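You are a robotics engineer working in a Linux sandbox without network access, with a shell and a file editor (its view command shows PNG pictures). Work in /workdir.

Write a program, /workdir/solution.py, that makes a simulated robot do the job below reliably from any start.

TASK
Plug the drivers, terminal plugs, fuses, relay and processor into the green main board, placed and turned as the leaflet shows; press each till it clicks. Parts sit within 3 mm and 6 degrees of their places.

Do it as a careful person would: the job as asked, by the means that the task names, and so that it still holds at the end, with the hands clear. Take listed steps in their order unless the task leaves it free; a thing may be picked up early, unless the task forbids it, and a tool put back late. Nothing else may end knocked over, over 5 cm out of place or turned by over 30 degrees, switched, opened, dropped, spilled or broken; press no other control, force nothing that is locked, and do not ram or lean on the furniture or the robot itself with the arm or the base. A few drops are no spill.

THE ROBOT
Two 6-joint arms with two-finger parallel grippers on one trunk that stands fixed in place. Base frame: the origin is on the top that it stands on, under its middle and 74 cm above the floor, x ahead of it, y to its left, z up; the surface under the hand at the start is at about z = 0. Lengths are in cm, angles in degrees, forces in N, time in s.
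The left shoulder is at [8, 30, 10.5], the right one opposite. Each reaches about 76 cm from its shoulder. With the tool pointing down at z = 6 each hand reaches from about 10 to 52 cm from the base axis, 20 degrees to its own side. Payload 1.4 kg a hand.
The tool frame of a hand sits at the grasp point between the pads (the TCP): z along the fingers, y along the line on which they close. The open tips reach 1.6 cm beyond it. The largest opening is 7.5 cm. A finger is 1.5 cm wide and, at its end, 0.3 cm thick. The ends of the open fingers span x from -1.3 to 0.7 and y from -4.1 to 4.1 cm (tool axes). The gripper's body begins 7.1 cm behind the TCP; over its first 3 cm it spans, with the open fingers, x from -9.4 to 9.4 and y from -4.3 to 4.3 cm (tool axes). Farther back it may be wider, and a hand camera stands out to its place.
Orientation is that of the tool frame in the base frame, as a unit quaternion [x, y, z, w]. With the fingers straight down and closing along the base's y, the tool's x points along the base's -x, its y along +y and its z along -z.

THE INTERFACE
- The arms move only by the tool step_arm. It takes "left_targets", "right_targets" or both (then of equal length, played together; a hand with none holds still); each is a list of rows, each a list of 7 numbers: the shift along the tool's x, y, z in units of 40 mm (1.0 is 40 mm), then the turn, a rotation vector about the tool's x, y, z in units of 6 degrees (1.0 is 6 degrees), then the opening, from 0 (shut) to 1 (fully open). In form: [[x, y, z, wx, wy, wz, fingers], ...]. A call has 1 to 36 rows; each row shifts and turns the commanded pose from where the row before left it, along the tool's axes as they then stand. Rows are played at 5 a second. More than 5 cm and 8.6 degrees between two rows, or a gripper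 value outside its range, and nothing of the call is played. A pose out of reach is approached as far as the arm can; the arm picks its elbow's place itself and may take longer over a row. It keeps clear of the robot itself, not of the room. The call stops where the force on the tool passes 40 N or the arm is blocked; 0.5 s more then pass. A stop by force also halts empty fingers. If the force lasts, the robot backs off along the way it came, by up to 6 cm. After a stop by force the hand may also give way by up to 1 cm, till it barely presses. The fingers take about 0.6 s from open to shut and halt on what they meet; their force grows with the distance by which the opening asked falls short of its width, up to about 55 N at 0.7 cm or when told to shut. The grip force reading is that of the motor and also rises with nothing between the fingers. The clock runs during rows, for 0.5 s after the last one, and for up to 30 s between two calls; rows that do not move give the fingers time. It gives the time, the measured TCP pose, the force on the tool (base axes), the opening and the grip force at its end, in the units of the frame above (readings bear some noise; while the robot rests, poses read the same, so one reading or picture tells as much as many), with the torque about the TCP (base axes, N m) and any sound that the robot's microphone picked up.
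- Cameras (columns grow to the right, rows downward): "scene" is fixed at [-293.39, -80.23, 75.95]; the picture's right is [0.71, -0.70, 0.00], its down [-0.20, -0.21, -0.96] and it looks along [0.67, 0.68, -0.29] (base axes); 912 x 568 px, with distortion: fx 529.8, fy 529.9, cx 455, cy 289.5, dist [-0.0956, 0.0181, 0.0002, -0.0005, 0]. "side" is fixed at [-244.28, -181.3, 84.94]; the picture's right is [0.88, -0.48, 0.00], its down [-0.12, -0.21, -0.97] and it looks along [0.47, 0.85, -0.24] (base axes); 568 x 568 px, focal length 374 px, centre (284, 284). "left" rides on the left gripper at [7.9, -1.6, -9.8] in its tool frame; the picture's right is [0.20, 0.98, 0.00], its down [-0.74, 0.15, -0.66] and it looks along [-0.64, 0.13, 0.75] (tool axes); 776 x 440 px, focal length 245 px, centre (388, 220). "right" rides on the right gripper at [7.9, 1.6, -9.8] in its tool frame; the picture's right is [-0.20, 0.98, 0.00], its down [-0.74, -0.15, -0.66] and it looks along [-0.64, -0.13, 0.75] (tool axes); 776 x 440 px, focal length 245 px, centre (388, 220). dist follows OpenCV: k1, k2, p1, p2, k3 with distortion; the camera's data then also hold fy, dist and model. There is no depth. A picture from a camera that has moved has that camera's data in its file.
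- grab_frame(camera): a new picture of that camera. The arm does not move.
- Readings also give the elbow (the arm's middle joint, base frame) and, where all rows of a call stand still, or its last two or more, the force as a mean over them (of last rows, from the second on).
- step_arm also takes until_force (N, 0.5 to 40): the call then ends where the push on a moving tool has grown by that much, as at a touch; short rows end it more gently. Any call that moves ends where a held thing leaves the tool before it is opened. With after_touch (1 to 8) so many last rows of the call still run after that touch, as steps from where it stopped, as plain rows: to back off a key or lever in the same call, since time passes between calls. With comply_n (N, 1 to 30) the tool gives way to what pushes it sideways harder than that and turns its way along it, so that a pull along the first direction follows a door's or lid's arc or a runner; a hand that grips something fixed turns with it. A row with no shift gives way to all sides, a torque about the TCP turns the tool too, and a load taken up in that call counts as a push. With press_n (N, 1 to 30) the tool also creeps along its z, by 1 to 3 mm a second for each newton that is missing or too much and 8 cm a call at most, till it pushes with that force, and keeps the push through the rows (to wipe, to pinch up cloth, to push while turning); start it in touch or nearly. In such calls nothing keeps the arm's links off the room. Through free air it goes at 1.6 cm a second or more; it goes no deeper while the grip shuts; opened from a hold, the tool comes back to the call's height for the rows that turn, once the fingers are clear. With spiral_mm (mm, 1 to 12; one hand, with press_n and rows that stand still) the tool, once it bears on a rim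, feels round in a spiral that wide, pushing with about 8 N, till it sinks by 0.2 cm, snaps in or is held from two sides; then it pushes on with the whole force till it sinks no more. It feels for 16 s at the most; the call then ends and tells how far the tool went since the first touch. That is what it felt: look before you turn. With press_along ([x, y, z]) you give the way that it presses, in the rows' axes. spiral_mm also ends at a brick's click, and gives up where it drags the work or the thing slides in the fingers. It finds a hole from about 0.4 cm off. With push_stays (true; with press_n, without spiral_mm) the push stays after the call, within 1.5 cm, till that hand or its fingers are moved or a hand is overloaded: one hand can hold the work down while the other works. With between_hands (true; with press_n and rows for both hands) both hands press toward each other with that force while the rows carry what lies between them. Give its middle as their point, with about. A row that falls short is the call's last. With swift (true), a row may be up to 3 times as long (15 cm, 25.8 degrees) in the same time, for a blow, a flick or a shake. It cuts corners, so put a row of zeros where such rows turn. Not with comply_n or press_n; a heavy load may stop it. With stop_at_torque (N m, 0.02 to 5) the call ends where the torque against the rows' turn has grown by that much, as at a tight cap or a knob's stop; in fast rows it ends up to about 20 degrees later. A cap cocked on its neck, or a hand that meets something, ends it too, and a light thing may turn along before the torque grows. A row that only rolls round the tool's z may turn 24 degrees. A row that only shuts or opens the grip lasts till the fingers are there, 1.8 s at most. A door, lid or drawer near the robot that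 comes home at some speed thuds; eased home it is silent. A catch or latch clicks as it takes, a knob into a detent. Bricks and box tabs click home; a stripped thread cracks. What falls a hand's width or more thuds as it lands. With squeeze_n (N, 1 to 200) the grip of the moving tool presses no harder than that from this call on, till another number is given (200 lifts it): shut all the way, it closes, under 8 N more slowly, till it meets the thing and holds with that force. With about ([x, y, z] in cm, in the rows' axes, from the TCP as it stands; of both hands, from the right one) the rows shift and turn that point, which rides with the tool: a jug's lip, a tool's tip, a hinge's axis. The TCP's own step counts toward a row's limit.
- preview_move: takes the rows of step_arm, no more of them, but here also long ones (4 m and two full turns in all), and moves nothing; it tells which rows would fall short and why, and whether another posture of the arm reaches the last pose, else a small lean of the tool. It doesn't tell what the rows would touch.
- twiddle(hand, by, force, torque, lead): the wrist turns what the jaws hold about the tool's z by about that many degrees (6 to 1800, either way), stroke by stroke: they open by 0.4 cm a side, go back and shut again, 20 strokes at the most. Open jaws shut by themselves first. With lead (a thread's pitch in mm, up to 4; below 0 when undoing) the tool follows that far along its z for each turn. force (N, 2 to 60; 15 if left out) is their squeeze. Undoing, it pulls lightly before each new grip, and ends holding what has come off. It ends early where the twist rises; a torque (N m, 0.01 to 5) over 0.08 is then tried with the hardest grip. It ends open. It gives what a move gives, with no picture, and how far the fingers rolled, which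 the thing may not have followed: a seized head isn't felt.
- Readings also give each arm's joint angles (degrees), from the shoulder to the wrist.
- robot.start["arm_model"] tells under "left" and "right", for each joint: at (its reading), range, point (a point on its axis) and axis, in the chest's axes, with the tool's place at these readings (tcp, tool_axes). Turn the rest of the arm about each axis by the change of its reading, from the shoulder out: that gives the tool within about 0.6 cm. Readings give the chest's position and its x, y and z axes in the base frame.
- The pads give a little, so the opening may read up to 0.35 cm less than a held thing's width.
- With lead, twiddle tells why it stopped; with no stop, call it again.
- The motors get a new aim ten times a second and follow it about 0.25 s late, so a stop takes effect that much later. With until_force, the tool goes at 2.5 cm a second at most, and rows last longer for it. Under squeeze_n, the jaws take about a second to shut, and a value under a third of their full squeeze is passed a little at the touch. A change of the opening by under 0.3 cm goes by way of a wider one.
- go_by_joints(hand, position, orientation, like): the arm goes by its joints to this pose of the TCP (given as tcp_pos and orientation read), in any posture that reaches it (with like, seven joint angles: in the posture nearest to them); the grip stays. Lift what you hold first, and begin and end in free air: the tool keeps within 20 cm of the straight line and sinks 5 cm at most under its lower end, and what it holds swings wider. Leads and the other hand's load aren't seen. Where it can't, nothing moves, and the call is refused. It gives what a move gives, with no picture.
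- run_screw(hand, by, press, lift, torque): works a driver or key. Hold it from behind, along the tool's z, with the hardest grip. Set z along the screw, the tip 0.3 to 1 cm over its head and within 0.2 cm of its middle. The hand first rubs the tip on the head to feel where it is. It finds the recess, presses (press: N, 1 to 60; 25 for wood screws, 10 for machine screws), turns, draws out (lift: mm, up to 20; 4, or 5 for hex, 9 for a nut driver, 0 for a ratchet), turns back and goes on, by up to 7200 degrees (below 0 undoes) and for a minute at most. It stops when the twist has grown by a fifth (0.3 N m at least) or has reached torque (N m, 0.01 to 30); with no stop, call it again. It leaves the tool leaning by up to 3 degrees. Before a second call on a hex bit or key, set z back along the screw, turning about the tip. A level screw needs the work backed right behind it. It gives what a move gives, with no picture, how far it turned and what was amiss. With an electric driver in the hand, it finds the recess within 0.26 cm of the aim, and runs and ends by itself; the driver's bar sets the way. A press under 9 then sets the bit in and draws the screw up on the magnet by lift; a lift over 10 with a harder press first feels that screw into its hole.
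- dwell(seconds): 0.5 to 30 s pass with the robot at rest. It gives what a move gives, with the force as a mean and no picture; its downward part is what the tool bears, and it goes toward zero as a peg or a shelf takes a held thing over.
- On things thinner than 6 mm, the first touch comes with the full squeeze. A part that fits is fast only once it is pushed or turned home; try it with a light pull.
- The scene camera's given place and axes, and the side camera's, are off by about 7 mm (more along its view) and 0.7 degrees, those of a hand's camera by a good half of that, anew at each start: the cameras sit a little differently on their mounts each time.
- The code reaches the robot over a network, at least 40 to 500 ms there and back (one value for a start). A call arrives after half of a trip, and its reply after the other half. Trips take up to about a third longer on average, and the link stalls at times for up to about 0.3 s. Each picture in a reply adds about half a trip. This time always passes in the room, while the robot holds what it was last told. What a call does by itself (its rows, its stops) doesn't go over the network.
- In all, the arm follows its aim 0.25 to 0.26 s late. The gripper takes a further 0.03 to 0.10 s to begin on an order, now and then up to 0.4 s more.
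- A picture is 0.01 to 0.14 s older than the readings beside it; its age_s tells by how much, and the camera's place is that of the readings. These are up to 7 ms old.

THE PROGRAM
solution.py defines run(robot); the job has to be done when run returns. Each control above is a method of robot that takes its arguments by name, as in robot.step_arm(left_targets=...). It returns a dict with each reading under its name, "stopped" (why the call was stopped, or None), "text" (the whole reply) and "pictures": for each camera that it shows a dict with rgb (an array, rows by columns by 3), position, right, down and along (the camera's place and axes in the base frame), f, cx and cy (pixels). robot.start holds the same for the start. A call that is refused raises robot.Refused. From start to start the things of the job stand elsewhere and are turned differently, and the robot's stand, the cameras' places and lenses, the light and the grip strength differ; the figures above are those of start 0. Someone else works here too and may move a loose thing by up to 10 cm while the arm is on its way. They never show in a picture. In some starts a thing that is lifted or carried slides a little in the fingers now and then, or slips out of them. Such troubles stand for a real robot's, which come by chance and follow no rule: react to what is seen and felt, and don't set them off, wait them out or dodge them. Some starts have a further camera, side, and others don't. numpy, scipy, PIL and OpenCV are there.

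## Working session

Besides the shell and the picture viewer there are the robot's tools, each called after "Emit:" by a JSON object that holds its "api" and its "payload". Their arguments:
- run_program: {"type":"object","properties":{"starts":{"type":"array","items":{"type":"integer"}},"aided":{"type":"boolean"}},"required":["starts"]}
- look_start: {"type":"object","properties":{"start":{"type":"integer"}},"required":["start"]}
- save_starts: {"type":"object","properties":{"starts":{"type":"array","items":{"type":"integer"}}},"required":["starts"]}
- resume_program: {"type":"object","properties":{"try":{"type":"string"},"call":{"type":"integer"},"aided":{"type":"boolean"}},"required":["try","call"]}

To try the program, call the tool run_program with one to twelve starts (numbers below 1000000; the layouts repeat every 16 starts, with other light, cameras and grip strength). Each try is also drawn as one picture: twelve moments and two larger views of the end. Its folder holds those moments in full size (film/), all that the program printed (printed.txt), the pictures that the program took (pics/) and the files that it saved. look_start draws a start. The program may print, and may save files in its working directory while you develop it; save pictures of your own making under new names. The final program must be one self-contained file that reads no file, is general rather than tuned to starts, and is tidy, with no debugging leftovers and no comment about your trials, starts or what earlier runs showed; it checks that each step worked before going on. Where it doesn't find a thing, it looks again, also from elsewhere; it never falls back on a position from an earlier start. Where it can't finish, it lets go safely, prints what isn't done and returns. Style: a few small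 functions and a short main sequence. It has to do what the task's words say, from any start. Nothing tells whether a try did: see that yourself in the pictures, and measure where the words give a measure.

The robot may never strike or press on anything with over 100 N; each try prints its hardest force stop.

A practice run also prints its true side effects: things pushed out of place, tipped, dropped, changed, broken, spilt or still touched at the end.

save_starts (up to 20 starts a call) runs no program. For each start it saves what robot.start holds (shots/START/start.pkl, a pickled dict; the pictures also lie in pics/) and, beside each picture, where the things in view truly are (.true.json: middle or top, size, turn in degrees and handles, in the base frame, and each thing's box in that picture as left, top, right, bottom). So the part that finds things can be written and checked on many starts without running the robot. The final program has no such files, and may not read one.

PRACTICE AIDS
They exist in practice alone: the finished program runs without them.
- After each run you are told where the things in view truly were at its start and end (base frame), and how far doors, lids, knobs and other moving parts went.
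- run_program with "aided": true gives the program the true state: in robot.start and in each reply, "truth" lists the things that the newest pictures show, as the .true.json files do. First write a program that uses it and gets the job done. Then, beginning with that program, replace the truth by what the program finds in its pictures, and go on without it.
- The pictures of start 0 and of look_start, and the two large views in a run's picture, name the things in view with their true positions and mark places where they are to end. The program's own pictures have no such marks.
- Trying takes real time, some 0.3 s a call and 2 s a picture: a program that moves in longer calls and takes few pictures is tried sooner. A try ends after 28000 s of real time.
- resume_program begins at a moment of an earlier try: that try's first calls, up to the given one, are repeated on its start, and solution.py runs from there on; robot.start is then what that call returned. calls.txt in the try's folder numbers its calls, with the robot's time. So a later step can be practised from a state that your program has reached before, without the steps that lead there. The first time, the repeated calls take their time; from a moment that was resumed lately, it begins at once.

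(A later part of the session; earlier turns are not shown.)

```bash
cd /workdir && cat src/s5_plan.py
```

```text
# ---------------------------------------------------------------- getting about

class Relief:
    """The height of whatever stands on the table."""
    CELL, CORNER, SHAPE = .2, np.array([-30, -110]), (1100, 650)

    def __init__(self, things):
        heights = np.zeros(self.SHAPE, np.float32)
        blocks = [block for thing in things for block in thing.corners]
        for block in sorted(blocks, key=lambda block: block[:, 2].max()):
            outline = np.int32(np.rint((block[:, :2] - self.CORNER) / self.CELL))
            cv2.fillConvexPoly(heights, cv2.convexHull(outline), block[:, 2].max())
        self.fine, self.medium, self.coarse = (grow(heights, radius) for radius in (1, 4, 11))

    def room(self, points, heights):
        return points[..., 2] - sample(heights, (points[..., :2] - self.CORNER) / self.CELL)

    def headroom(self, arm, q):
        """How far the hand is above the height at which it may travel, over parts not yet seen too."""
        load = [carry(arm.tool(q), arm.held.corners[:3].reshape(-1, 3))] if arm.held else []
        points = np.concatenate([*arm.outline(arm.tool(q), max(arm.opening, arm.width())), *load], -2)
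        return np.minimum(self.room(points, self.coarse) - 1.5, points[..., 2] - 5.5).min(-1)


def raised(arm, q, height, outward=0.):
    """The postures that put the tool above these, leaning outward no more than its reach demands."""
    turn = spin('z', -arm.side * q[:, 0])
    pose = turn @ shift(outward, 0, height) @ inverse(turn) @ arm.tool(q)
    pivot = shift(*pose[:, :3, 3].T) @ turn
    options = pivot @ spin('y', -np.arange(0, 90, 2.)[:, None]) @ inverse(pivot) @ pose
    best = np.minimum(arm.leeway(options), 0).argmax(0)
    return np.clip(arm.posture(options[best, np.arange(len(q))]), JOINT_LOW, JOINT_HIGH)


def travel(arm, relief, goal):
    """Goes up, across and down to a posture, round the robot's body; after a balk, by a slightly different way.
    The hand sags while it is drawn in, since the shoulder trails, so it then goes higher."""
    line = np.linspace(arm.solve(arm.aim), goal, 21)
    sag = 1 + np.clip((line[0, 1] - goal[1]) / 6, 0, 5)
    detour = np.outer(CHANCE.normal([0, 1, 1], [0, 1, 1]) * min(arm.balks, 3), np.linspace(1, 0, len(line)))
    for _ in range(5):
        route = raised(arm, line - np.outer(detour[2], [2, 0, 0, 0, 0, 0]), maximum_filter(detour[0], 3), detour[1])
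        detour -= np.minimum([relief.headroom(arm, route) - sag, *arm.elbow_room(route) - 2], 0)
    if arm.balks:
        arm.follow(route[:1])
        arm.anchor()
    arm.follow(route[:1], route[1:], route[-1:], [goal])
    arm.balks = 0
    arm.anchor()


@cache
def lookouts(arm):
    """Many postures, with the first joint at zero, in which the camera looks down at the table."""
    q = CHANCE.uniform(JOINT_LOW + 4, JOINT_HIGH - 4, (250000, 6)) * [0, 1, 1, 1, 1, 1]
    q = q[(np.abs(q[:, 1:4].sum(1) - 165) < 55) & (np.abs(q[:, 4] - 90) < 50)]
    tool = arm.links(q)[5]
    return q[(tool[:, 2, 3] > 7) & (tool[:, 2, 3] < 28) & (tool[:, 0, 3] > 22)]


def effort(arm, q):
    """About how many seconds the way to these postures takes."""
    now, then = arm.links(arm.solve(arm.aim))[5], arm.links(q)[5]
    return np.maximum(distance(now, then) / 20, np.linalg.norm(q - arm.solve(arm.aim), axis=-1) / 45)


def first_clear(arm, relief, q, cost, radius=90.):
    """The cheapest of these postures that keeps clear of things and within the radius of the arm's foot."""
    for batch in np.array_split(q[np.argsort(cost)], len(q) // 200 + 1):
        extent = np.linalg.norm(arm.outline(arm.tool(batch), arm.opening)[1][..., :2] - arm.foot[:2], axis=-1).max(-1)
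        clear = (relief.headroom(arm, batch) > 0) & (arm.elbow_room(batch).min(0) > 3) & (extent < radius)
        if clear.any():
            return batch[clear.argmax()]
    raise Setback('there is no place to look from')


def vantage(arm, relief, points, away, earlier, radius):
    """A posture that shows the points from about that far above, and otherwise than the earlier shots did."""
    middle = points.mean(0)
    q = np.tile(lookouts(arm), (3, 1))
    q[:, 0] = -arm.side * heading(middle - arm.foot) + CHANCE.normal(0, 20, len(q))
    camera = arm.tool(q) @ arm.mount()
    ray = camera[:, :3, 3] - middle
    useful = (np.abs(q[:, 0]) < 115) & (np.linalg.norm(ray, axis=1) < away + 15)
    q, camera, ray = q[useful], camera[useful], ray[useful]
    shown = sample(open_view(arm.mount(), arm.opening, 14), project(carry(inverse(camera), points))).mean(1)
    cost = np.abs(np.linalg.norm(ray, axis=1) - away) / 2 + 25 * np.maximum(.78 - unit(ray)[:, 2], 0) - 25 * shown + effort(arm, q)
    for shot in earlier:
        alike = 16 * np.maximum(unit(ray) @ unit(shot.camera[:3, 3] - middle) - .55, 0)
        cost += alike / len(earlier) + 8 * np.exp(-np.linalg.norm((q - shot.joints) * [1, 1, 1, 1, 1, .5], axis=1) / 50)
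    return first_clear(arm, relief, q, cost, radius)


def overview(arm, relief, earlier, radius):
    """A posture that shows much of what the earlier shots left out of the arm's range."""
    points = np.stack(combinations(np.arange(-6, 82, 4.), np.arange(-20, 76, 4.) * arm.side, [1]), -1)
    points = points[np.linalg.norm(points - arm.foot, axis=1) < 74]
    view = open_view(arm.mount(), arm.opening, 14)
    seen = sum((np.minimum(sharpness(shot.camera, view, points), 1) for shot in earlier), np.zeros(len(points)))
    q = CHANCE.permutation(lookouts(arm))[:3000]
    q[:, 0] = CHANCE.uniform(-60, 90, len(q))
    gain = np.minimum(sharpness(arm.tool(q) @ arm.mount(), view, points), 1) @ np.exp(-2 * seen)
    return first_clear(arm, relief, q, -gain / (effort(arm, q) + 8), radius)


# ---------------------------------------------------------------- choosing grips

IMPOSSIBLE, RISKY, DETOUR, FINGERTIP = 100, 24, 14, 1.6
SIDES = np.array([*spin('z', np.arange(0, 360, 90)), *spin('x', np.array([90, -90]))])


def hindrance(arm, relief, poses, opening, margin=0.):
    """What speaks against each of these tool poses: little room, or joints near their stops."""
    leeway = arm.leeway(poses)
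    cost = .3 * np.maximum(10 - leeway, 0) + 3 * IMPOSSIBLE * (leeway < 0) + 3 * IMPOSSIBLE * (poses[:, 2, 2] > -.4)
    for mishap in arm.mishaps:
        cost += 12 * np.exp(-angle_between(poses, mishap) / 25) * (distance(poses, mishap) < 7)
    able = cost < IMPOSSIBLE
    opening = np.resize(opening, len(poses))[able]
    tips, hand = arm.outline(poses[able], opening)
    elbow_room = arm.elbow_room(arm.posture(shift(z=[[0], [3.5]]) @ poses[able])).min((0, 1))
    hand_room = relief.room(hand, relief.medium).min(1)
    room = np.min([relief.room(tips, relief.fine).min(1) + .08, hand_room, elbow_room], 0)
    cost[able] += (IMPOSSIBLE * (room < 0) + 30 * np.maximum(margin - room, 0) + 4 * np.clip(-relief.room(tips, relief.medium).min(1), 0, 1)
                   + 14 * np.clip(.5 - hand_room, 0, .5) + 2 * np.clip(1.2 - relief.room(hand, relief.coarse).min(1), 0, 2)
                   + 5 * np.maximum(2 - elbow_room, 0) ** 2)
    return cost


def stretch(arm, poses):
    """What speaks against reaching so far that little is left for corrections."""
    return np.maximum(JOINT_LOW[2] + 13 - arm.posture(poses)[:, 2], 0)


def pinch(kind, choices):
    """For rows of side, pitch, lean, twist, depth, offset and slack: the tool's pose in the part's frame,
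    the opening to come with, the width gripped, and what speaks against such a grip."""
    side, pitch, lean, twist, depth, offset, slack = choices.T
    frames, middle, model = SIDES[np.int32(side)], body_middle(kind), MODELS[kind]
    half = np.r_[model[0, 3:5], middle[2] - TONGUE]
    turns, axes = frames @ spin('y', pitch) @ DOWN @ spin('x', lean) @ spin('z', twist), np.abs(frames[:, :3, 1])
    poses = shift(*(middle - axes * [0, 0, TONGUE / 2]).T) @ turns @ shift(offset, 0, depth - FINGERTIP)
    width = axes @ (2 * half + [0, 0, TONGUE])
    pads = carry(poses, width[:, None, None] * [(0, -.5, 0), (0, .5, 0)] + [0, 0, FINGERTIP - .3])
    overlap = (half - np.abs(pads - middle) + 9 * axes[:, None]).min((1, 2))
    opening = 2 * (np.abs(carry(inverse(poses), corners(model[:10]).reshape(-1, 3))[..., 1]).max(1) + slack)
    cost = ((lean ** 2 + twist ** 2) / 60 + 3 * np.abs(offset) + 2 * np.abs(.7 - depth) + 5 * np.abs(1.1 - slack)
            + 25 * np.maximum(.35 - overlap, 0) + axes @ [0, 5 * ('driver' in kind), 3] + IMPOSSIBLE * ((overlap < 0) | (slack < .35)))
    return poses, np.minimum(opening, FULL_OPENING), width, cost


def seating_cost(arm, relief, seats, grips, width, margin):
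    """What speaks against plugging a part in, for each seat and each grip; a steep view of it is best."""
    low = carry(grips, finger_points(3)[:, :2].reshape(-1, 3))[..., 2].min(1)
    able = (low > TONGUE + margin) & (np.abs(grips[:, :2, 1]).max(1) > .995) & (grips[:, 2, 2] < -.45)
    cost = np.full((len(seats), len(grips)), 3. * IMPOSSIBLE)
    slant = 7 * (1 - unit((grips[able] @ arm.mount())[:, :3, 3])[:, 2]) + 4 * (1 + grips[able, 2, 2])
    width = np.resize(width, len(grips))[able]
    for row, seat in zip(cost, seats):
        poses = seat @ grips[able]
        pressing = arm.braced(poses, seat[:3, 3], 14)
        cramped = (8 * np.maximum(1 - arm.elbow_room(pressing).min(0), 0) + np.abs(pressing - np.clip(pressing, JOINT_LOW, JOINT_HIGH)).sum(1) / 2
                   + 7 * np.maximum(3.5 - relief.room((poses @ arm.mount())[:, :3, 3], relief.coarse), 0))
        row[able] = hindrance(arm, relief, shift(z=.25 - margin / 2) @ poses, width + 1, margin) + slant + np.minimum(cramped, 25)
    return cost


def square_choices(slacks=(.6, 1.1)):
    return np.stack(combinations(range(6), np.arange(-180, 180, 3), [0], [0], np.arange(-.75, .8, .15), [0], slacks), 1)


@cache
def layings(kind):
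    """The poses in which a part can be laid down on the origin, and what speaks against each."""
    turns = upended(rests(kind)) @ shift(*-body_middle(kind))
    unsteady = sum(9 * ((rests(kind) @ rests(kind, rock).T).max(1) < .999) for rock in (10, 17))
    return shift(z=-carry(turns, corners(MODELS[kind]).reshape(-1, 3))[..., 2].min(1)) @ turns, unsteady


def table_cost(arm, kind, grips, opening):
    """What speaks against each grip on a part that lies on the bare table, for each way it can lie."""
    level = (layings(kind)[0] @ grips[:, None])[..., 2, :]
    tips, rest = ((level[..., :3] @ np.swapaxes(points, -1, -2)).min(2) + level[..., 3] for points in arm.hand(opening))
    return (IMPOSSIBLE * ((tips < -.3) | (rest < 0) | (np.abs(level[..., 1]) > .3)) + 2 * np.clip(1.2 - rest, 0, 2)).T


class Outlook:
    """What is left to do with a part: to plug it in, after laying it down and gripping it anew if need be."""

    def __init__(self, arm, relief, kind, seats):
        self.arm, self.relief, self.kind, self.seats = arm, relief, kind, seats
        self.grips, self.opening, width, risk = pinch(kind, square_choices([1.1]))
        seating, table = seating_cost(arm, relief, seats, self.grips, width, .4).min(0), table_cost(arm, kind, self.grips, self.opening)
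        self.when_laid = np.full(len(table), 2. * IMPOSSIBLE)
        for _ in range(4):
            self.when_gripped = risk + np.minimum(seating, (table + self.when_laid[:, None]).min(0))
            self.when_laid = DETOUR + 4 * len(arm.given_up) + layings(kind)[1] + (table + self.when_gripped).min(1)
        self.promising = np.argsort(table + self.when_gripped, 1)[:, np.r_[:150, 150:1500:7]]

    def cost(self, grips, width):
        laid = table_cost(self.arm, self.kind, grips, width + 2) + self.when_laid[:, None]
        return np.minimum(seating_cost(self.arm, self.relief, self.seats, grips, width, .4).min(0), laid.min(0))


def repetition(arm, kind, grips):
    """What speaks against grips like those that have been given up before."""
    alike = sum(np.exp(-(angle_between(grips, spin('z', turn) @ inverse(held.pose)) / 15) ** 2)
                for held in arm.given_up for turn in (0, 180) if held.kind == kind)
    return 1.5 * alike ** 2


def bred(choices, cost, spread, scales):
    """The cheapest choice, and chance variants of the cheaper ones."""
    choices = np.repeat(choices[np.argsort(cost)[:int(20 + 200 * spread ** 3)]], int(24 / spread ** .5), 0)
    choices[1:] += CHANCE.normal(0, spread, choices[1:].shape) * scales
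    return choices


def plan_grip(arm, relief, part, outlook):
    """The best grip on a part: its whole cost, its risk, the tool's pose and the opening. If no square grip
    will do, skewed ones are bred from the least bad."""
    choices = square_choices()
    for spread in (1, .7, .5, .3, .2, .1, 0):
        grips, opening, width, risk = pinch(part.kind, choices)
        poses = part.pose @ grips
        risk += np.maximum(hindrance(arm, relief, poses, opening), hindrance(arm, outlook.relief, poses, width)) + stretch(arm, poses)
        cost = np.minimum(outlook.cost(grips, width), np.where(risk > RISKY, 90, 200))
        cost += risk + 200 * (risk > RISKY) + repetition(arm, part.kind, grips)
        best = cost.argmin()
        if not spread or (spread == 1 and risk[best] < RISKY):
            log('grip', cost[best], risk[best], choices[best], 'tilt', np.degrees(np.arccos(-poses[best, 2, 2])), arm.posture(poses[best]).round())
            return cost[best], risk[best], poses[best], opening[best]
        choices = bred(choices, cost, spread, (0, 10, 18, 18, .4, .4, .3))


def free_spots(arm, relief, things, count=16):
    """Bare places within easy reach that lie among the things, and so on the table, each with its worth."""
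    places = CHART[::2, ::2].reshape(-1, 3)
    edges = ConvexHull(np.vstack([thing.corners.reshape(-1, 3)[:, :2] for thing in things])).equations
    room = sample(cv2.distanceTransform(np.uint8(relief.fine == 0), cv2.DIST_L2, 5), (places[:, :2] - relief.CORNER) / relief.CELL) * relief.CELL
    room = np.minimum(room, 2 - (places[:, :2] @ edges[:, :2].T + edges[:, 2]).max(1))
    value = np.minimum(room, 7) + 5 * np.minimum(room, 4) - np.maximum(np.abs(np.linalg.norm((places - arm.foot)[:, :2], axis=1) - 36) - 6, 0) / 3
    value -= np.linalg.norm(places - arm.tool()[:3, 3], axis=1) / 40
    for _ in range(count):
        spot = places[value.argmax()]
        yield spot, value.max()
        value[np.linalg.norm(places - spot, axis=1) < 4.5] = -np.inf


def plan_rest(arm, spots, outlook):
    """The pose in which to lay the held part down so that it can then be gripped well. If the hand can put it in
    no steady pose, it is set down just as it is held."""
    held, (lying, unsteady) = arm.held, layings(arm.held.kind)
    spots, worth = zip(*spots)
    places = np.vstack([shift(*spot) @ spin('z', np.arange(0, 360, 15)) for spot in spots])
    poses, ways = np.vstack([place @ lying for place in places]), np.resize(np.arange(len(lying)), len(places) * len(lying))
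    cost = hindrance(arm, outlook.relief, shift(z=.3) @ poses @ inverse(held.pose), arm.width() + 2)
    cost += IMPOSSIBLE * (np.abs((lying @ inverse(held.pose))[ways, 2, 1]) > .4) + max(worth) - np.repeat(worth, len(poses) // len(spots))
    best = [i for i in np.argsort(cost + outlook.when_laid[ways])[:400] if cost[i] < IMPOSSIBLE]
    if not best:
        poses = places @ shift(z=max(held.corners[..., 2].max(), FINGERTIP)) @ DOWN
        return poses[hindrance(arm, outlook.relief, poses, arm.width() + 2).argmin()] @ held.pose
    cost = (cost + (unsteady + outlook.when_laid / 3)[ways])[best] + [
        (outlook.when_gripped[some] + hindrance(arm, outlook.relief, pose @ outlook.grips[some], outlook.opening[some])).min()
        for pose, some in zip(poses[best], outlook.promising[ways[best]])]
    log('rest', cost.min(), 'up', poses[best[cost.argmin()], 2, :3], poses[best[cost.argmin()], :2, 3], arm.posture(poses[best[cost.argmin()]] @ inverse(held.pose)).round())
    return poses[best[cost.argmin()]]


def raking(arm, cleared, part, choices):
    """For rows of direction, length, gap behind the part, tilt, lean and roll: the pose in which shut fingers
    begin to rake the part, the way that they go, and what speaks against it."""
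    direction, length, behind, tilt, lean, roll = choices.T
    ways, own, (floor, top) = spin('z', direction)[:, :3, 0], Relief([part]), np.sort(part.corners[..., 2], None)[[0, -1]]
    outward = (part.middle - arm.foot)[:2]
    rear = np.r_[part.middle[:2] + (outward - 36 * unit(outward)) / 80, floor] - ways * (ways @ (part.middle - part.corners[0]).T).max(1, keepdims=True)
    starts = (shift(*(rear - ways * behind[:, None]).T) @ spin('z', heading(outward))
              @ spin('y', tilt) @ spin('x', lean) @ spin('z', roll) @ DOWN @ shift(z=-FINGERTIP))
    tips = carry(starts, arm.hand(0.)[0])
    height, ramp = (np.maximum(tips[..., 2].min(1) - own.room(tips + ahead[:, None], own.fine).min(1) - floor, 0)
                    for ahead in (0 * ways, ways * np.maximum(behind - .9, 0)[:, None]))
    starts = shift(z=floor + np.maximum(height - .3, 0) - tips[..., 2].min(1)) @ starts
    swept = part.corners[0] * [1, 1, 0] + [0, 0, floor] + np.multiply.outer([.25, .5, .75, 1], ways * (length - 1.5)[:, None])[:, :, None]
    crowding = [np.clip(-cleared.room(swept, heights), 0, 1).sum(2) for heights in (cleared.fine, cleared.medium, cleared.coarse)]
    now, then = (np.abs(np.linalg.norm((place - arm.foot)[..., :2], axis=-1) - 36) for place in (part.middle, swept[-1].mean(1)))
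    ways = ways * length[:, None]
    cost = (hindrance(arm, cleared, starts, 0.) + hindrance(arm, cleared, shift(*ways.T[:2], -height / 3) @ starts, 0.)
            + stretch(arm, starts) / 2 + 4 * starts[:, 2, 2] + 8 * np.abs(1.3 - behind) + (5.5 - length) ** 2
            + (6 * ramp + height * (8 + 16 * np.abs(starts[:, 2, 1]))) / (top - floor)
            + 8 * crowding[0].mean(0) + (crowding[1][-1] + crowding[2][-1]) / 2 + np.maximum(then ** 2 - max(now - 4, 8) ** 2, 0) / 8)
    return starts, ways, cost


def plan_rake(arm, cleared, part):
    """The best way to rake a part to a roomier place in easier reach: its cost, the first pose and the way to go."""
    choices = CHANCE.uniform((0, 3, -2, -66, -25, -115), (360, 6, 2, 40, 25, 115), (15000, 6))
    for spread in (1, .7, .5, .3, .2, .1):
        starts, ways, cost = raking(arm, cleared, part, choices)
        log('rake', cost.min(), choices[cost.argmin()], arm.posture(starts[cost.argmin()]).round(), ways[cost.argmin()]) if spread < .2 else 0
        choices = bred(choices, cost, spread, (20, 1, .6, 6, 10, 20))
    return cost.min(), starts[cost.argmin()], ways[cost.argmin()]
```

```bash
cd /workdir && cat src/s7_job.py
```

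```text
# ---------------------------------------------------------------- handling a part

EMPTY = .3


def grounded(part, relief):
    """The part exactly at rest on the table or a tray, if it nearly is so."""
    ups = rests(part.kind) @ part.pose[:3, :3].T
    tilt = np.degrees(np.cross(ups[ups[:, 2].argmax()], (0, 0, 1)))
    level = replace(part, pose=shift(*part.middle) @ from_vector(np.r_[0, 0, 0, tilt]) @ shift(*-part.middle) @ part.pose)
    rise = min(part.middle[2] - relief.room(part.middle[None], relief.fine)[0], 1) - level.corners[..., 2].min()
    if np.linalg.norm(tilt) < 8 and abs(rise) < .5:
        return replace(level, pose=shift(z=rise) @ level.pose)
    return replace(part, pose=shift(z=max(-part.corners[..., 2].min(), 0)) @ part.pose)


def squared(held):
    """The part turned and shifted as flat jaws do it."""
    axis = np.abs(held.pose[1, :3]).argmax()
    tilt = np.degrees(np.arcsin(np.cross(held.pose[:3, axis] * np.sign(held.pose[1, axis]), (0, 1, 0))))
    return Thing(held.kind, shift(*held.middle * [1, 0, 1]) @ from_vector(np.r_[0, 0, 0, tilt]) @ shift(*-held.middle) @ held.pose)


def in_fingers(shot, held, slide=None):
    """How the part sits in the tool frame. One picture tells little about its pitch and its distance, so the
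    pitch is kept firmly, and the distance too unless the part is taken to have slid by some length."""
    view, along_view = copy(shot), spin('y', 38) @ shift(*-held.middle)
    view.camera = along_view @ shot.arm.mount()
    centred = Thing(held.kind, shift(slide or 0) @ along_view @ squared(held).pose @ shift(z=held.size[2] / 2),
                    boxes=held.boxes - np.array([0, 0, 1, 0, 0, 1, 0]) * held.size[2] / 2)
    seen = fit([view], centred, (4, 3, 2, 1.5, 1, 1, .7, .7), stiffness=(1, 60, 80 if slide is None else 8, 1, 1, 1))
    return Thing(held.kind, inverse(along_view) @ seen.pose @ shift(z=-held.size[2] / 2), seen.share, seen.cover)


def check_hold(bench, shot):
    """Makes sure that the part is still in the fingers, and follows it if it has slid there."""
    arm, held = bench.arm, bench.arm.held
    if arm.width() < EMPTY:
        arm.fail('the fingers hold nothing')
    seen = in_fingers(shot, held)
    moved = np.linalg.norm(np.cross(seen.middle - held.middle, arm.mount()[:3, 2]))
    log('hold', seen.middle - held.middle, 'moved', moved, 'share', seen.share, 'width', arm.width(), in_hand(bench, seen))
    if seen.share > .3 and (moved > .07 or not held.share):
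        arm.held = seen
    if seen.share < .45 or moved > .2:
        slid = max((in_fingers(shot, held, slide) for slide in (-.8, -.4, 0, .4, .8)), key=merit)
        log('hold slid', slid.middle - held.middle, slid.share, slid.cover - seen.cover)
        if slid.share > max(seen.share + .1, .45) and slid.cover > seen.cover - .05:
            arm.held = slid


def lift(arm, height):
    arm.follow(raised(arm, np.tile(arm.joints(), (4, 1)), np.linspace(.25, 1, 4) * height), stride=1.5)


def hover(bench, pose, height=3.5):
    travel(bench.arm, bench.relief(), raised(bench.arm, bench.arm.posture(pose)[None], height)[0])


def lower(arm, pose, height=.3):
    arm.follow(raised(arm, np.tile(arm.posture(pose), (4, 1)), np.array([3, 2, 1, height])), stride=1.)


def last_look(bench, shot, part):
    """The part as the hand sees it from just above; None if it is not there."""
    def match(pose, blurs):
        return fit([view], Thing(part.kind, pose), blurs, bench.things(part), stiffness=(8, 8, 20, .5, .5, .02))

    view = shot.facing(part.middle)
    offsets = np.stack(combinations((-.7, 0, .7), (-1.2, -.6, 0, .6, 1.2)), 1) @ view.camera[:3, :2].T
    rough = max((match(shift(*offset) @ part.pose, (4, 3, 2, 1.5)) for offset in offsets),
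                key=lambda seen: merit(seen) - distance(seen.pose, part.pose) / 20)
    seen = match(rough.pose, (2, 1.5, 1, 1, .7))
    log('last look', gap(part.pose, seen.pose), describe(bench, seen))
    return seen if seen.share > .65 or (seen.cover > -.08 and seen.share + seen.cover > .3) else None


def trays_match(bench, shot, part):
    """How well the trays, lying where they did, match the picture round a part."""
    window = shot.window(part, 130)
    usable = np.float32(crop(shot.open, window) > grow(np.uint8(render([part], shot.camera, window)[1] >= 0), 4))
    both = np.float32(np.dstack([render(bench.trays, shot.camera, window)[1] // 3 == PAINT['teal'], crop(shot.likeness('teal'), window)]))
    drawn, seen = (smooth(both, usable, 3) - smooth(both, usable, 16))[usable > 0].T
    log('trays', (drawn @ seen + 40) / (np.linalg.norm(drawn) * np.linalg.norm(seen) + 40), drawn @ drawn, seen @ seen)
    return (drawn @ seen + 40) / (np.linalg.norm(drawn) * np.linalg.norm(seen) + 40)


def prise(bench, gripped):
    """Levers a caught part out by tipping it over sideways, as far as the hand has room."""
    arm, part = bench.arm, gripped @ bench.arm.held.pose
    hinge = shift(*part[:3, 3]) @ spin('z', heading(gripped[:3, 1]))
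    tipped = hinge @ spin('y', np.arange(-70, 71, 5)) @ inverse(hinge) @ part
    tipped = shift(z=part[2, 3] - carry(tipped, corners(arm.held.boxes).reshape(-1, 3))[..., 2].min(1)) @ tipped
    poses = tipped @ inverse(arm.held.pose)
    arm.slide(poses[np.argmin(hindrance(arm, bench.relief(), shift(z=.8) @ poses, arm.width()) + 60 * np.abs(tipped[:, 2, 2]))])
    log('prised', gap(gripped, arm.tool()), arm.reply[arm.name + '_ft_force'], arm.width())


def draw_out(bench, match):
    """Lifts the part just gripped. If the trays then match the picture much worse than before, its tray has come
    up with it: both are set down again and the part is freed. If the part stays behind, whatever the fingers
    hold instead is put back."""
    arm = bench.arm
    for first in (True, False):
        gripped, part = arm.tool(), arm.load()
        lift(arm, 5)
        shot = bench.snap()
        caught = match > .4 and trays_match(bench, shot, arm.load()) < match / 2
        if not caught:
            check_hold(bench, shot)
            if arm.held.share or not last_look(bench, shot, part):
                return
        lower(arm, gripped, 0)
        if not (caught and first):
            break
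        prise(bench, gripped)
    bench.loose.append(part)
    arm.mishaps.append(gripped)
    let_go(arm, 2)
    bench.resurvey([bench.sight_board()])
    raise Setback('the part does not come free')


def pick(bench, part, pose, opening):
    arm = bench.arm
    arm.opening = opening
    hover(bench, pose)
    shot = bench.snap()
    seen = last_look(bench, shot, part)
    if not seen:
        bench.lost_at = part.middle
        arm.fail('the part is no longer where it was')
    on_tray = bench.follow_trays(shot, seen)
    pose = shift(*(seen.middle - part.middle)) @ pose
    if arm.leeway(pose) < -2:
        arm.fail('the part is just out of reach')
    lower(arm, pose)
    if arm.settle(pose, .15) > .7:
        arm.fail('something is in the way of the fingers')
    log('at grip', gap(pose, arm.tool()))
    arm.held = squared(Thing(part.kind, inverse(arm.tool()) @ seen.pose))
    bench.loose.remove(part)
    arm.grip(0)
    draw_out(bench, on_tray and trays_match(bench, shot, seen))


def rake(bench, part, start, way):
    arm = bench.arm
    arm.opening = 0
    hover(bench, start)
    lower(arm, start)
    arm.settle(shift(z=.3) @ start, 1)
    strokes = np.r_[0, 0, 0, np.linspace(0, 1, 12)]
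    arm.bear(shift(*np.outer(way, strokes)) @ start, start[:3, 3], np.minimum(np.arange(len(strokes)), 1.5))
    log('raked', gap(start, arm.tool()))
    lift(arm, 4)
    arm.mishaps.append(start)
    part.pose, part.share = shift(*way / 2) @ part.pose, 0


def search(bench, kind):
    """Looks for a part that has gone astray: where it was lost, all over the table, then closely on the board."""
    if bench.lost_at is not None:
        point, bench.lost_at = np.r_[bench.lost_at[:2], 1.5], None
        bench.inspect(point, 13, 3)
    if not bench.parts(kind):
        bench.resurvey([bench.sight_board()])
    for x in (-9, 0, 9):
        if not bench.parts(kind):
            bench.inspect(carry(bench.board.pose, [(x, 0, 2)])[0], 11)
    if not bench.parts(kind):
        raise Setback(f'no {kind} is in sight')


def plan_pick(bench, part, socket):
    outlook = bench.outlook(part, socket)
    part.pose = grounded(part, outlook.relief).pose
    return plan_grip(bench.arm, bench.relief(), part, outlook)


def close_look(bench, part):
    """The part as it shows from nearby. If someone has moved it, other things may have moved too."""
    bench.inspect(part.middle, 7)
    near = [other for other in bench.parts(part.kind) if np.linalg.norm(other.middle - part.middle) < (2.5 if part.share else 7)]
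    if near:
        return min(near, key=lambda other: np.linalg.norm(other.middle - part.middle))
    if part.share:
        bench.resurvey([bench.sight_board()])
    else:
        bench.lost_at = part.middle
    raise Setback('the part is no longer where it was')


def fetch(bench, socket):
    """Takes the handiest part for a socket; else takes away what is in the way, or rakes it to a better place."""
    bench.arm.opening = FULL_OPENING
    search(bench, socket[0])
    part = close_look(bench, min(bench.blocking(socket) or bench.parts(socket[0]), key=lambda part: plan_pick(bench, part, socket)[0]))
    _, risk, *grip = plan_pick(bench, part, socket)
    if risk < RISKY:
        return pick(bench, part, *grip)
    cost, *stroke = plan_rake(bench.arm, bench.relief(part), part)
    options = [(risk + 15, pick, part, *grip), (cost, rake, part, *stroke)]
    for other in bench.loose:
        apart = np.linalg.norm(other.middle - part.middle)
        if other is not part and apart < 12:
            _, risk, *grip = plan_pick(bench, other, socket)
            options.append((risk - 30 if apart < 6.5 and risk < RISKY else max(risk, 70) + apart, pick, other, *grip))
    cost, action, *plan = min(options, key=lambda option: option[0])
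    if cost > IMPOSSIBLE:
        bench.arm.mishaps = []
        raise Setback('the fingers cannot get at the part')
    return action(bench, *plan)


def let_go(arm, slack):
    arm.grip(arm.width() + slack)
    arm.held = None
    lift(arm, 4)


def lay_down(bench, socket):
    arm = bench.arm
    pose = plan_rest(arm, free_spots(arm, bench.relief(), bench.things()), bench.outlook(arm.held, socket))
    hover(bench, pose @ inverse(arm.held.pose))
    check_hold(bench, bench.snap())
    target = pose @ inverse(arm.held.pose)
    lower(arm, target, .5)
    arm.settle(shift(z=.05) @ target, .3)
    bench.loose.append(Thing(arm.held.kind, pose))
    arm.given_up.append(arm.held)
    let_go(arm, 2)
    log('laid', describe(bench, bench.loose[-1]))


# ---------------------------------------------------------------- plugging a part in

def best_seat(bench, socket):
    """The pose, in the board's frame, in which the held part can be plugged in; None if there is none."""
    arm, seats = bench.arm, bench.seats(socket)
    cost = seating_cost(arm, bench.relief(), seats, inverse(arm.held.pose)[None], arm.width(), .1)[:, 0]
    square = any(-.25 < width - arm.width() < .5 for width in np.ptp(arm.held.corners[[0, 2 % len(arm.held.boxes)], :, 1], axis=1))
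    log('seat', cost, square, arm.posture(seats[cost.argmin()] @ inverse(arm.held.pose)).round())
    return inverse(bench.board.pose) @ seats[cost.argmin()] if square and cost.min() < 45 and not bench.blocking(socket) else None


def sight_socket(bench, place):
    """The tool's pose with the part seated, from one picture of both."""
    arm, shot = bench.arm, bench.snap()
    check_hold(bench, shot)
    part = replace(arm.held, pose=arm.tool(shot.joints) @ arm.held.pose)
    board = find_board(shot, bench.board, [part])
    if not board or distance(board.pose @ place, bench.board.pose @ place) > 1.5:
        arm.mishaps.append(arm.tool())
        bench.sight_board()
        raise Setback('the main board has moved')
    log('sight', gap(place, inverse(board.pose) @ part.pose), board.share, describe(bench, replace(part, pose=bench.board.pose @ inverse(board.pose) @ part.pose)).split('|')[-1])
    return board.pose @ place @ inverse(arm.held.pose)


def line_up(bench, place):
    """Brings the part's tongue just over its socket; gives the tool's pose with the part seated."""
    arm, seated = bench.arm, sight_socket(bench, place)
    for _ in range(3):
        if arm.settle(shift(z=TONGUE + .5) @ seated, .15) > .7:
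            bench.lost_at = (bench.board.pose @ place)[:3, 3]
            arm.fail('something is in the way of the hand')
        seated = sight_socket(bench, place)
        if distance(arm.tool(), shift(z=TONGUE + .5) @ seated) < .35:
            break
    return seated


def press(arm, seated, radius):
    """Sets the tongue on the socket, circles till it has found the mouth, and presses till the part clicks."""
    clicks, tongue = arm.clicks, (seated @ arm.held.pose)[:3, 3]
    radii = np.r_[0, 0, 0, 0, np.linspace(.25, radius, int(36 * radius ** 2)), .3, 0]
    height = np.maximum(TONGUE + .25 - .2 * np.arange(len(radii)), TONGUE - .25)
    circles = shift(*radii * spin('z', 52 * np.arange(len(radii)))[:, :2, 0].T, height)
    with suppress(Setback):
        arm.bear(circles @ seated, tongue, np.clip(np.arange(len(radii)) - 1, 0, 2.5))
        for force in (5, 10, 15, 20):
            clicked = arm.clicks > clicks
            arm.bear(shift(z=[0, 0, -.1]) @ seated, tongue, force + np.array([-3, -1.5, 0]))
            log('press', force, arm.reply[arm.name + '_ft_force'], gap(seated, arm.tool()))
            if clicked:
                break
    arm.play([nudge(arm.aim, gap(arm.aim, arm.reading()) * share) for share in (.5, 1, 1)])
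    return arm.clicks > clicks


def plug_in(bench, socket, place):
    """Presses the held part into its socket; if it will not click, lays it down to be gripped anew."""
    arm = bench.arm
    hover(bench, bench.board.pose @ place @ inverse(arm.held.pose))
    bench.tried.add(socket)
    for radius in (.55, 1.1):
        if press(arm, line_up(bench, place), radius):
            bench.mark(socket, True)
            let_go(arm, 1.2)
            return check_seat(bench, socket)
        lift(arm, 2.5)
    arm.mishaps.append(arm.tool())
    bench.lost_at = (bench.board.pose @ place)[:3, 3]
    check_hold(bench, bench.snap())
    return lay_down(bench, socket)


def check_seat(bench, socket):
    """Counts a socket as empty again unless pictures from above show its part upright in it, turned the right way."""
    part = Thing(socket[0], bench.seats(socket)[0])
    bench.arm.opening, shots = FULL_OPENING, []
    for least_share, most_slant, doubt in ((.6, 3, .04), (.45, 4, .01), (.3, 4.5, 0)):
        shots.append(bench.look_at(around(part.middle, 2), 13, shots))
        seen = bench.in_socket(shots, socket, doubt)
        log('check', round(float(seen.share), 2), gap(np.eye(4), inverse(part.pose) @ seen.pose), describe(bench, part).split('|')[-1])
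        if seen.share > least_share and distance(seen.pose, part.pose) < .3 and angle_between(seen.pose, part.pose) < most_slant:
            return
    bench.mark(socket, False)
    bench.loose.append(part)
    raise Setback('the part does not sit right')


# ---------------------------------------------------------------- the job

ROUNDS, STEPS, TIME_PER_SOCKET, TIME_IN_ALL = 3, 24, 700, 8000


@contextmanager
def attempt(bench, socket):
    """Notes what goes wrong in a step, so that the job can go on."""
    try:
        yield
    except (Setback, ValueError, bench.arm.robot.Refused) as setback:
        log('SETBACK', setback, '' if isinstance(setback, Setback) else traceback.format_exc())
        bench.troubles[socket] = setback


def review(bench):
    """Looks once more at all parts that went in, in case one has been knocked since."""
    bench.arm.popped = False
    log('review')
    for socket in SOCKETS:
        if socket not in bench.empty and not bench.arm.held:
            with attempt(bench, socket):
                check_seat(bench, socket)


def next_step(bench, socket):
    arm = bench.arm
    if arm.held and arm.balks:
        arm.grip(0)
    if arm.held and arm.width() < EMPTY:
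        arm.held, bench.lost_at = None, arm.tool()[:3, 3]
    if not bench.white:
        bench.survey()
    elif not arm.held and arm.popped:
        review(bench)
    elif not arm.held:
        fetch(bench, socket)
    elif arm.held.kind == socket[0] and (place := best_seat(bench, socket)) is not None:
        plug_in(bench, socket, place)
    else:
        lay_down(bench, socket)


def fill(bench, socket):
    """Works on one socket till its part is in, or too much has been spent on it."""
    bench.arm.mishaps, bench.arm.given_up = [], []
    deadline = min(bench.arm.reply['t'] + TIME_PER_SOCKET, TIME_IN_ALL)
    for _ in range(STEPS):
        if socket not in bench.empty or bench.arm.reply['t'] > deadline:
            return
        with attempt(bench, socket):
            log(checkpoint(bench), socket)
            next_step(bench, socket)


def finish(bench):
    """Lays down what is still held, draws the hand clear and tells what is left undone."""
    arm = bench.arm
    with suppress(Setback, ValueError, arm.robot.Refused):
        if arm.held:
            lay_down(bench, bench.empty[0])
        arm.follow(raised(arm, arm.joints()[None], max(14 - arm.tool()[2, 3], 0)))
    for socket in bench.empty:
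        print(f'Not done: the {socket[0]} for socket {SOCKETS.index(socket) + 1};', bench.troubles.get(socket, 'it did not go in'))
    print(f'{len(SOCKETS) - len(bench.empty)} of {len(SOCKETS)} parts are plugged in.')
    log('RESULT', verdict(bench))


def run(robot):
    idle, arm = sorted((Arm(robot, name) for name in ('left', 'right')), key=lambda arm: first_glimpse(arm)[1])
    with suppress(Setback):
        idle.follow(raised(idle, idle.joints()[None], 0, min(0, 21 - np.linalg.norm((idle.aim[:3, 3] - idle.foot)[:2]))))
    bench = Bench(arm, idle)
    for _ in range(ROUNDS):
        for socket in SOCKETS:
            fill(bench, socket)
        review(bench)
        if not bench.empty:
            break
    finish(bench)
```

```bash
cd /workdir && cat lib.py && cat mc.py && cat fin.py
```

```text
import glob,pickle,time,sys,json,re,os
exec(compile(''.join(open(f).read() for f in sorted(glob.glob('/workdir/src/s[0-9]_*.py'))),'/workdir/solution.py','exec'))
_d=open('/workdir/src/dev.py').read();TRUTH={};exec(_d[_d.index('NAMES='):_d.index('class Recorder')])
np.set_printoptions(precision=2,suppress=True,linewidth=200)
from types import SimpleNamespace as NS
def log(*a): print(*[np.round(x,2) if isinstance(x,(float,np.floating)) else x for x in a])
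def mkarm(name,s=0): return Arm(NS(start=pickle.load(open(f'/workdir/shots/{s}/start.pkl','rb'))),name)
def sub(p,a,b):
    s=open(p).read();assert s.count(a)==1,(p,a,s.count(a));open(p,'w').write(s.replace(a,b))
def load(run):
    """arm, shots (with .truth, .call, .tag)"""
    d=glob.glob(f'/workdir/runs/{run}')[0];st,R=pickle.load(open(d+'/rec.pkl','rb'))
    G=[(i+1,r) for i,(n,k,r) in enumerate(R) if n=='grab_frame'];h=list(G[-1][1]['pictures'])[0]
    arm=Arm(NS(start=st),h);F=[f for f in sorted(glob.glob(d+'/pics/*.png'),key=lambda f:int(f.split('/')[-1].split('_')[0])) if '/000_' not in f];S=[]
    tags=dict(pickle.load(open(d+'/tags.pkl','rb'))[1]) if os.path.exists(d+'/tags.pkl') else {}
    if os.path.exists(d+'/errors.npy'): arm.errors=np.load(d+'/errors.npy')
    for (i,r),f in zip(G,F):
        arm.reply=next((c for n,k,c in R[i-1::-1] if h+'_grip_width' in c),st)
        s=Shot(arm,dict(r['pictures'][h],rgb=cv2.imread(f)[...,::-1].copy()),(150,150,150));s.truth=r.get('truth');s.call=i;s.tag=tags.get(i);s.file=f;S.append(s)
    w=table_grey(S[:5])
    for s in S: s.white=w
    return arm,S
RUNS=['008_start1']+[f'010_start{s}' for s in(0,4,6,7,12,13)]
def wire(shot,things,col=(255,255,0),k=1,im=None):
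    im=cv2.resize(shot.rgb,None,fx=k,fy=k,interpolation=cv2.INTER_CUBIC) if im is None else im
    f=render(things,shot.camera,FRAME,k)[1];e=(f!=np.roll(f,1,0))|(f!=np.roll(f,1,1));im[e]=col;return im
def montage(ims,cols,name='a',size=None):
    if size: ims=[cv2.resize(i,size,interpolation=cv2.INTER_AREA) for i in ims]
    ims=list(ims)+[ims[0]*0]*(-len(ims)%cols)
    cv2.imwrite(f'/workdir/pics/{name}.png',np.vstack([np.hstack(ims[i:i+cols]) for i in range(0,len(ims),cols)])[...,::-1])
def state(run,call):
    d=pickle.loads(pickle.load(open(f'/workdir/runs/{run}/states.pkl','rb'))[call]);return d
def load2(run,calls):
    """bench at the last checkpoint before the calls, and those shots"""
    run=run.replace('_','_start');D=f'/workdir/runs/{run}';st,R=pickle.load(open(D+'/rec.pkl','rb'));S=pickle.load(open(D+'/states.pkl','rb'))
    src=open(D+'/solution.py').read();base=int(src.split('\nBASE=')[1].split()[0]) if src.count('\nBASE=')>1 else 0
    exec(_d[_d.index('def restore'):_d.index("BASE=globals")].replace('lookouts(a);',''),globals())
    b,_=restore(NS(start=st),S[max([k for k in S if k<=max(calls)] or [min(S)])]);arm=b.arm;h=arm.name;reply=arm.reply
    G=[i+1 for i,(n,k,r) in enumerate(R) if n=='grab_frame'];F=[f for f in sorted(glob.glob(D+'/pics/*.png'),key=lambda f:int(f.split('/')[-1].split('_')[0])) if '/000_' not in f][-len(G):];out=[]
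    for c in calls:
        j=np.abs(np.array(G)+base-c).argmin();i=G[j];arm.reply=next((c for n,k,c in R[i-1::-1] if h+'_grip_width' in c),st)
        s=Shot(arm,dict(R[i-1][2]['pictures'][h],rgb=cv2.imread(F[j])[...,::-1].copy()),b.white);s.truth=R[i-1][2].get('truth');s.call=i+base;out.append(s)
    arm.reply=reply;return b,out
def zoom(shot,thing,k=4,size=70):
    s=shot.facing(thing.middle);w=np.s_[(220-size//2)*k:(220+size//2)*k,(388-size//2)*k:(388+size//2)*k]
    return [cv2.resize(s.rgb,None,fx=k,fy=k,interpolation=cv2.INTER_CUBIC)[w],wire(s,[thing],k=k)[w]]
def between(p,a,b,new):
    s=open(p).read();i=s.index(a);j=s.index(b,i) if b else len(s);open(p,'w').write(s[:i]+new+s[j:])
def commanded(run,call):
    """arm, the poses that this call commanded (assuming aim=reading after cut calls), and the reply"""
    run=run.replace('_','_start');st,R=pickle.load(open(f'/workdir/runs/{run}/rec.pkl','rb'));h=[k for n,k,r in R if n=='grab_frame'][0]['camera'];arm=Arm(NS(start=st),h);aim=arm.aim
    for i,(n,k,r) in enumerate(R[:call]):
        if 'refused' in r or n in('grab_frame','preview_move'): continue
        P=[aim];arm.reply=r
        if n=='go_by_joints' and k['hand']==h: aim=shift(*k['position']);aim[:3,:3]=Rotation.from_quat(k['orientation']).as_matrix()
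        for row in k.get(h+'_targets',[]): aim=aim@from_vector(np.array(row[:6])*[4,4,4,6,6,6]);P.append(aim)
        if r['stopped'] or 'out of reach' in r['text']: aim=arm.reading()
    return arm,np.array(P),r
def bench_at(run,filled):
    S=pickle.load(open(f'/workdir/runs/{run.replace("_","_start")}/states.pkl','rb'));b,_=load2(run,[max(S)]);b.loose=[];b.empty=list(SOCKETS);b.arm.mishaps=[];b.arm.held=None
    for s in SOCKETS[:filled]: b.mark(s,True)
    return b
from lib import *
log=lambda *a:0
half=int(os.environ.get('HALF',0));R=np.random.default_rng(half+int(os.environ.get('SEED',0)))
runs=['037_16','040_33','040_34','040_35','040_36','040_37','037_22','040_39','036_8','037_25','037_26','037_27','037_28','040_45','037_30','040_47']
def first_state(run):
    S=pickle.load(open(f'/workdir/runs/{run.replace("_","_start")}/states.pkl','rb'));return load2(run,[sorted(S)[1]])[0]
out=[];n=0
if __name__=='__main__':
 for run in runs[half::2]:
    b=first_state(run);arm=b.arm;order=[s[0] for s in SOCKETS];parts=list(b.loose)
    for part in parts:
        b.loose=[p for p in parts if p is not part and (order.index(p.kind)>order.index(part.kind) or (p.kind==part.kind and R.random()<.5))]
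        rel0=b.relief();rel1=Relief(b.things()+[Thing('leaflet',l.pose,boxes=l.boxes[1:]) for l in b.leaflets])
        if part.corners[...,2].min()>.5 and R.random()<.5: continue
        ups=rests(part.kind)@part.pose[:3,:3].T;flat=layings(part.kind)[0][ups[:,2].argmax()]
        ch=square_choices([1.1]);ch=ch[::2];g,o,w,r=pinch(part.kind,ch);k=r<20;g,o,w,r=g[k],o[k],w[k],r[k]
        for i in range(5):
            for j in range(50):
                a=R.uniform(0,6.28);p=Thing(part.kind,shift(*(part.middle[:2]+R.uniform(6,10)*np.array([np.cos(a),np.sin(a)])))@spin('z',R.uniform(0,360))@flat)
                if rel1.room(np.vstack([p.corners.reshape(-1,3),p.middle])*[1,1,0],rel1.fine).min()>-.1: break
            else: continue
            n+=1;b.loose.append(p);rel=b.relief();P=p.pose@g
            risk=(r+np.maximum(hindrance(arm,rel,P,o),hindrance(arm,rel0,P,w))+stretch(arm,P)).min()
            if risk>RISKY: out.append((run,[(t.kind,t.pose) for t in b.loose]))
            b.loose.pop()
 pickle.dump(out,open(f'/tmp/mc{half}.pkl','wb'));print(n,len(out))
from lib import *
def shots_of(run):
    """for final (no rec) runs: list of (call,t,file,camera json)"""
    D='/workdir/runs/'+run.replace('_','_start')
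    C=[l.split() for l in open(D+'/calls.txt') if l[0].isdigit()]
    G=[(int(c[0]),float(c[1])) for c in C if c[3]=='grab_frame']
    F=[f for f in sorted(glob.glob(D+'/pics/*.png'),key=lambda f:int(f.split('/')[-1].split('_')[0])) if '/000_' not in f]
    return [(c,t,f,json.load(open(f[:-4]+'.json'))) for (c,t),f in zip(G,F)]
def sheet(run,calls,cols=3,size=(388,220)):
    S=shots_of(run);ims=[]
    for c in calls:
        s=min(S,key=lambda s:abs(s[0]-c));im=cv2.resize(cv2.imread(s[2])[::-1,::-1,::-1],size,interpolation=cv2.INTER_AREA).copy()
        cv2.putText(im,f'{run}:{s[0]}',(4,16),0,.5,(0,255,255),1);ims.append(im)
    montage(ims,cols)
def bench_of(run,name,board,n=10):
    """calibrated bench from a final run's first pictures"""
    S=shots_of(run);D='/workdir/runs/'+run.replace('_','_start');s=int(run.split('_')[1])%16
    arm=mkarm(name,s);idle=mkarm('left' if name=='right' else 'right',s);b=Bench(arm,idle);b.board.pose=shift(*board[:2])@spin('z',board[2]);sights=[]
    for c,t,f,j in S[:n]:
        shot=Shot(arm,dict(j,rgb=cv2.imread(f)[...,::-1].copy()));fb=find_board(shot,b.board)
        if fb: sights.append((shot,inverse(shot.camera)@fb.pose))
    b.board.pose,m=calibrate(arm,sights);print(m,gap(np.eye(4),b.board.pose),arm.errors);b.white=table_grey([s for s,_ in sights]);return b
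```

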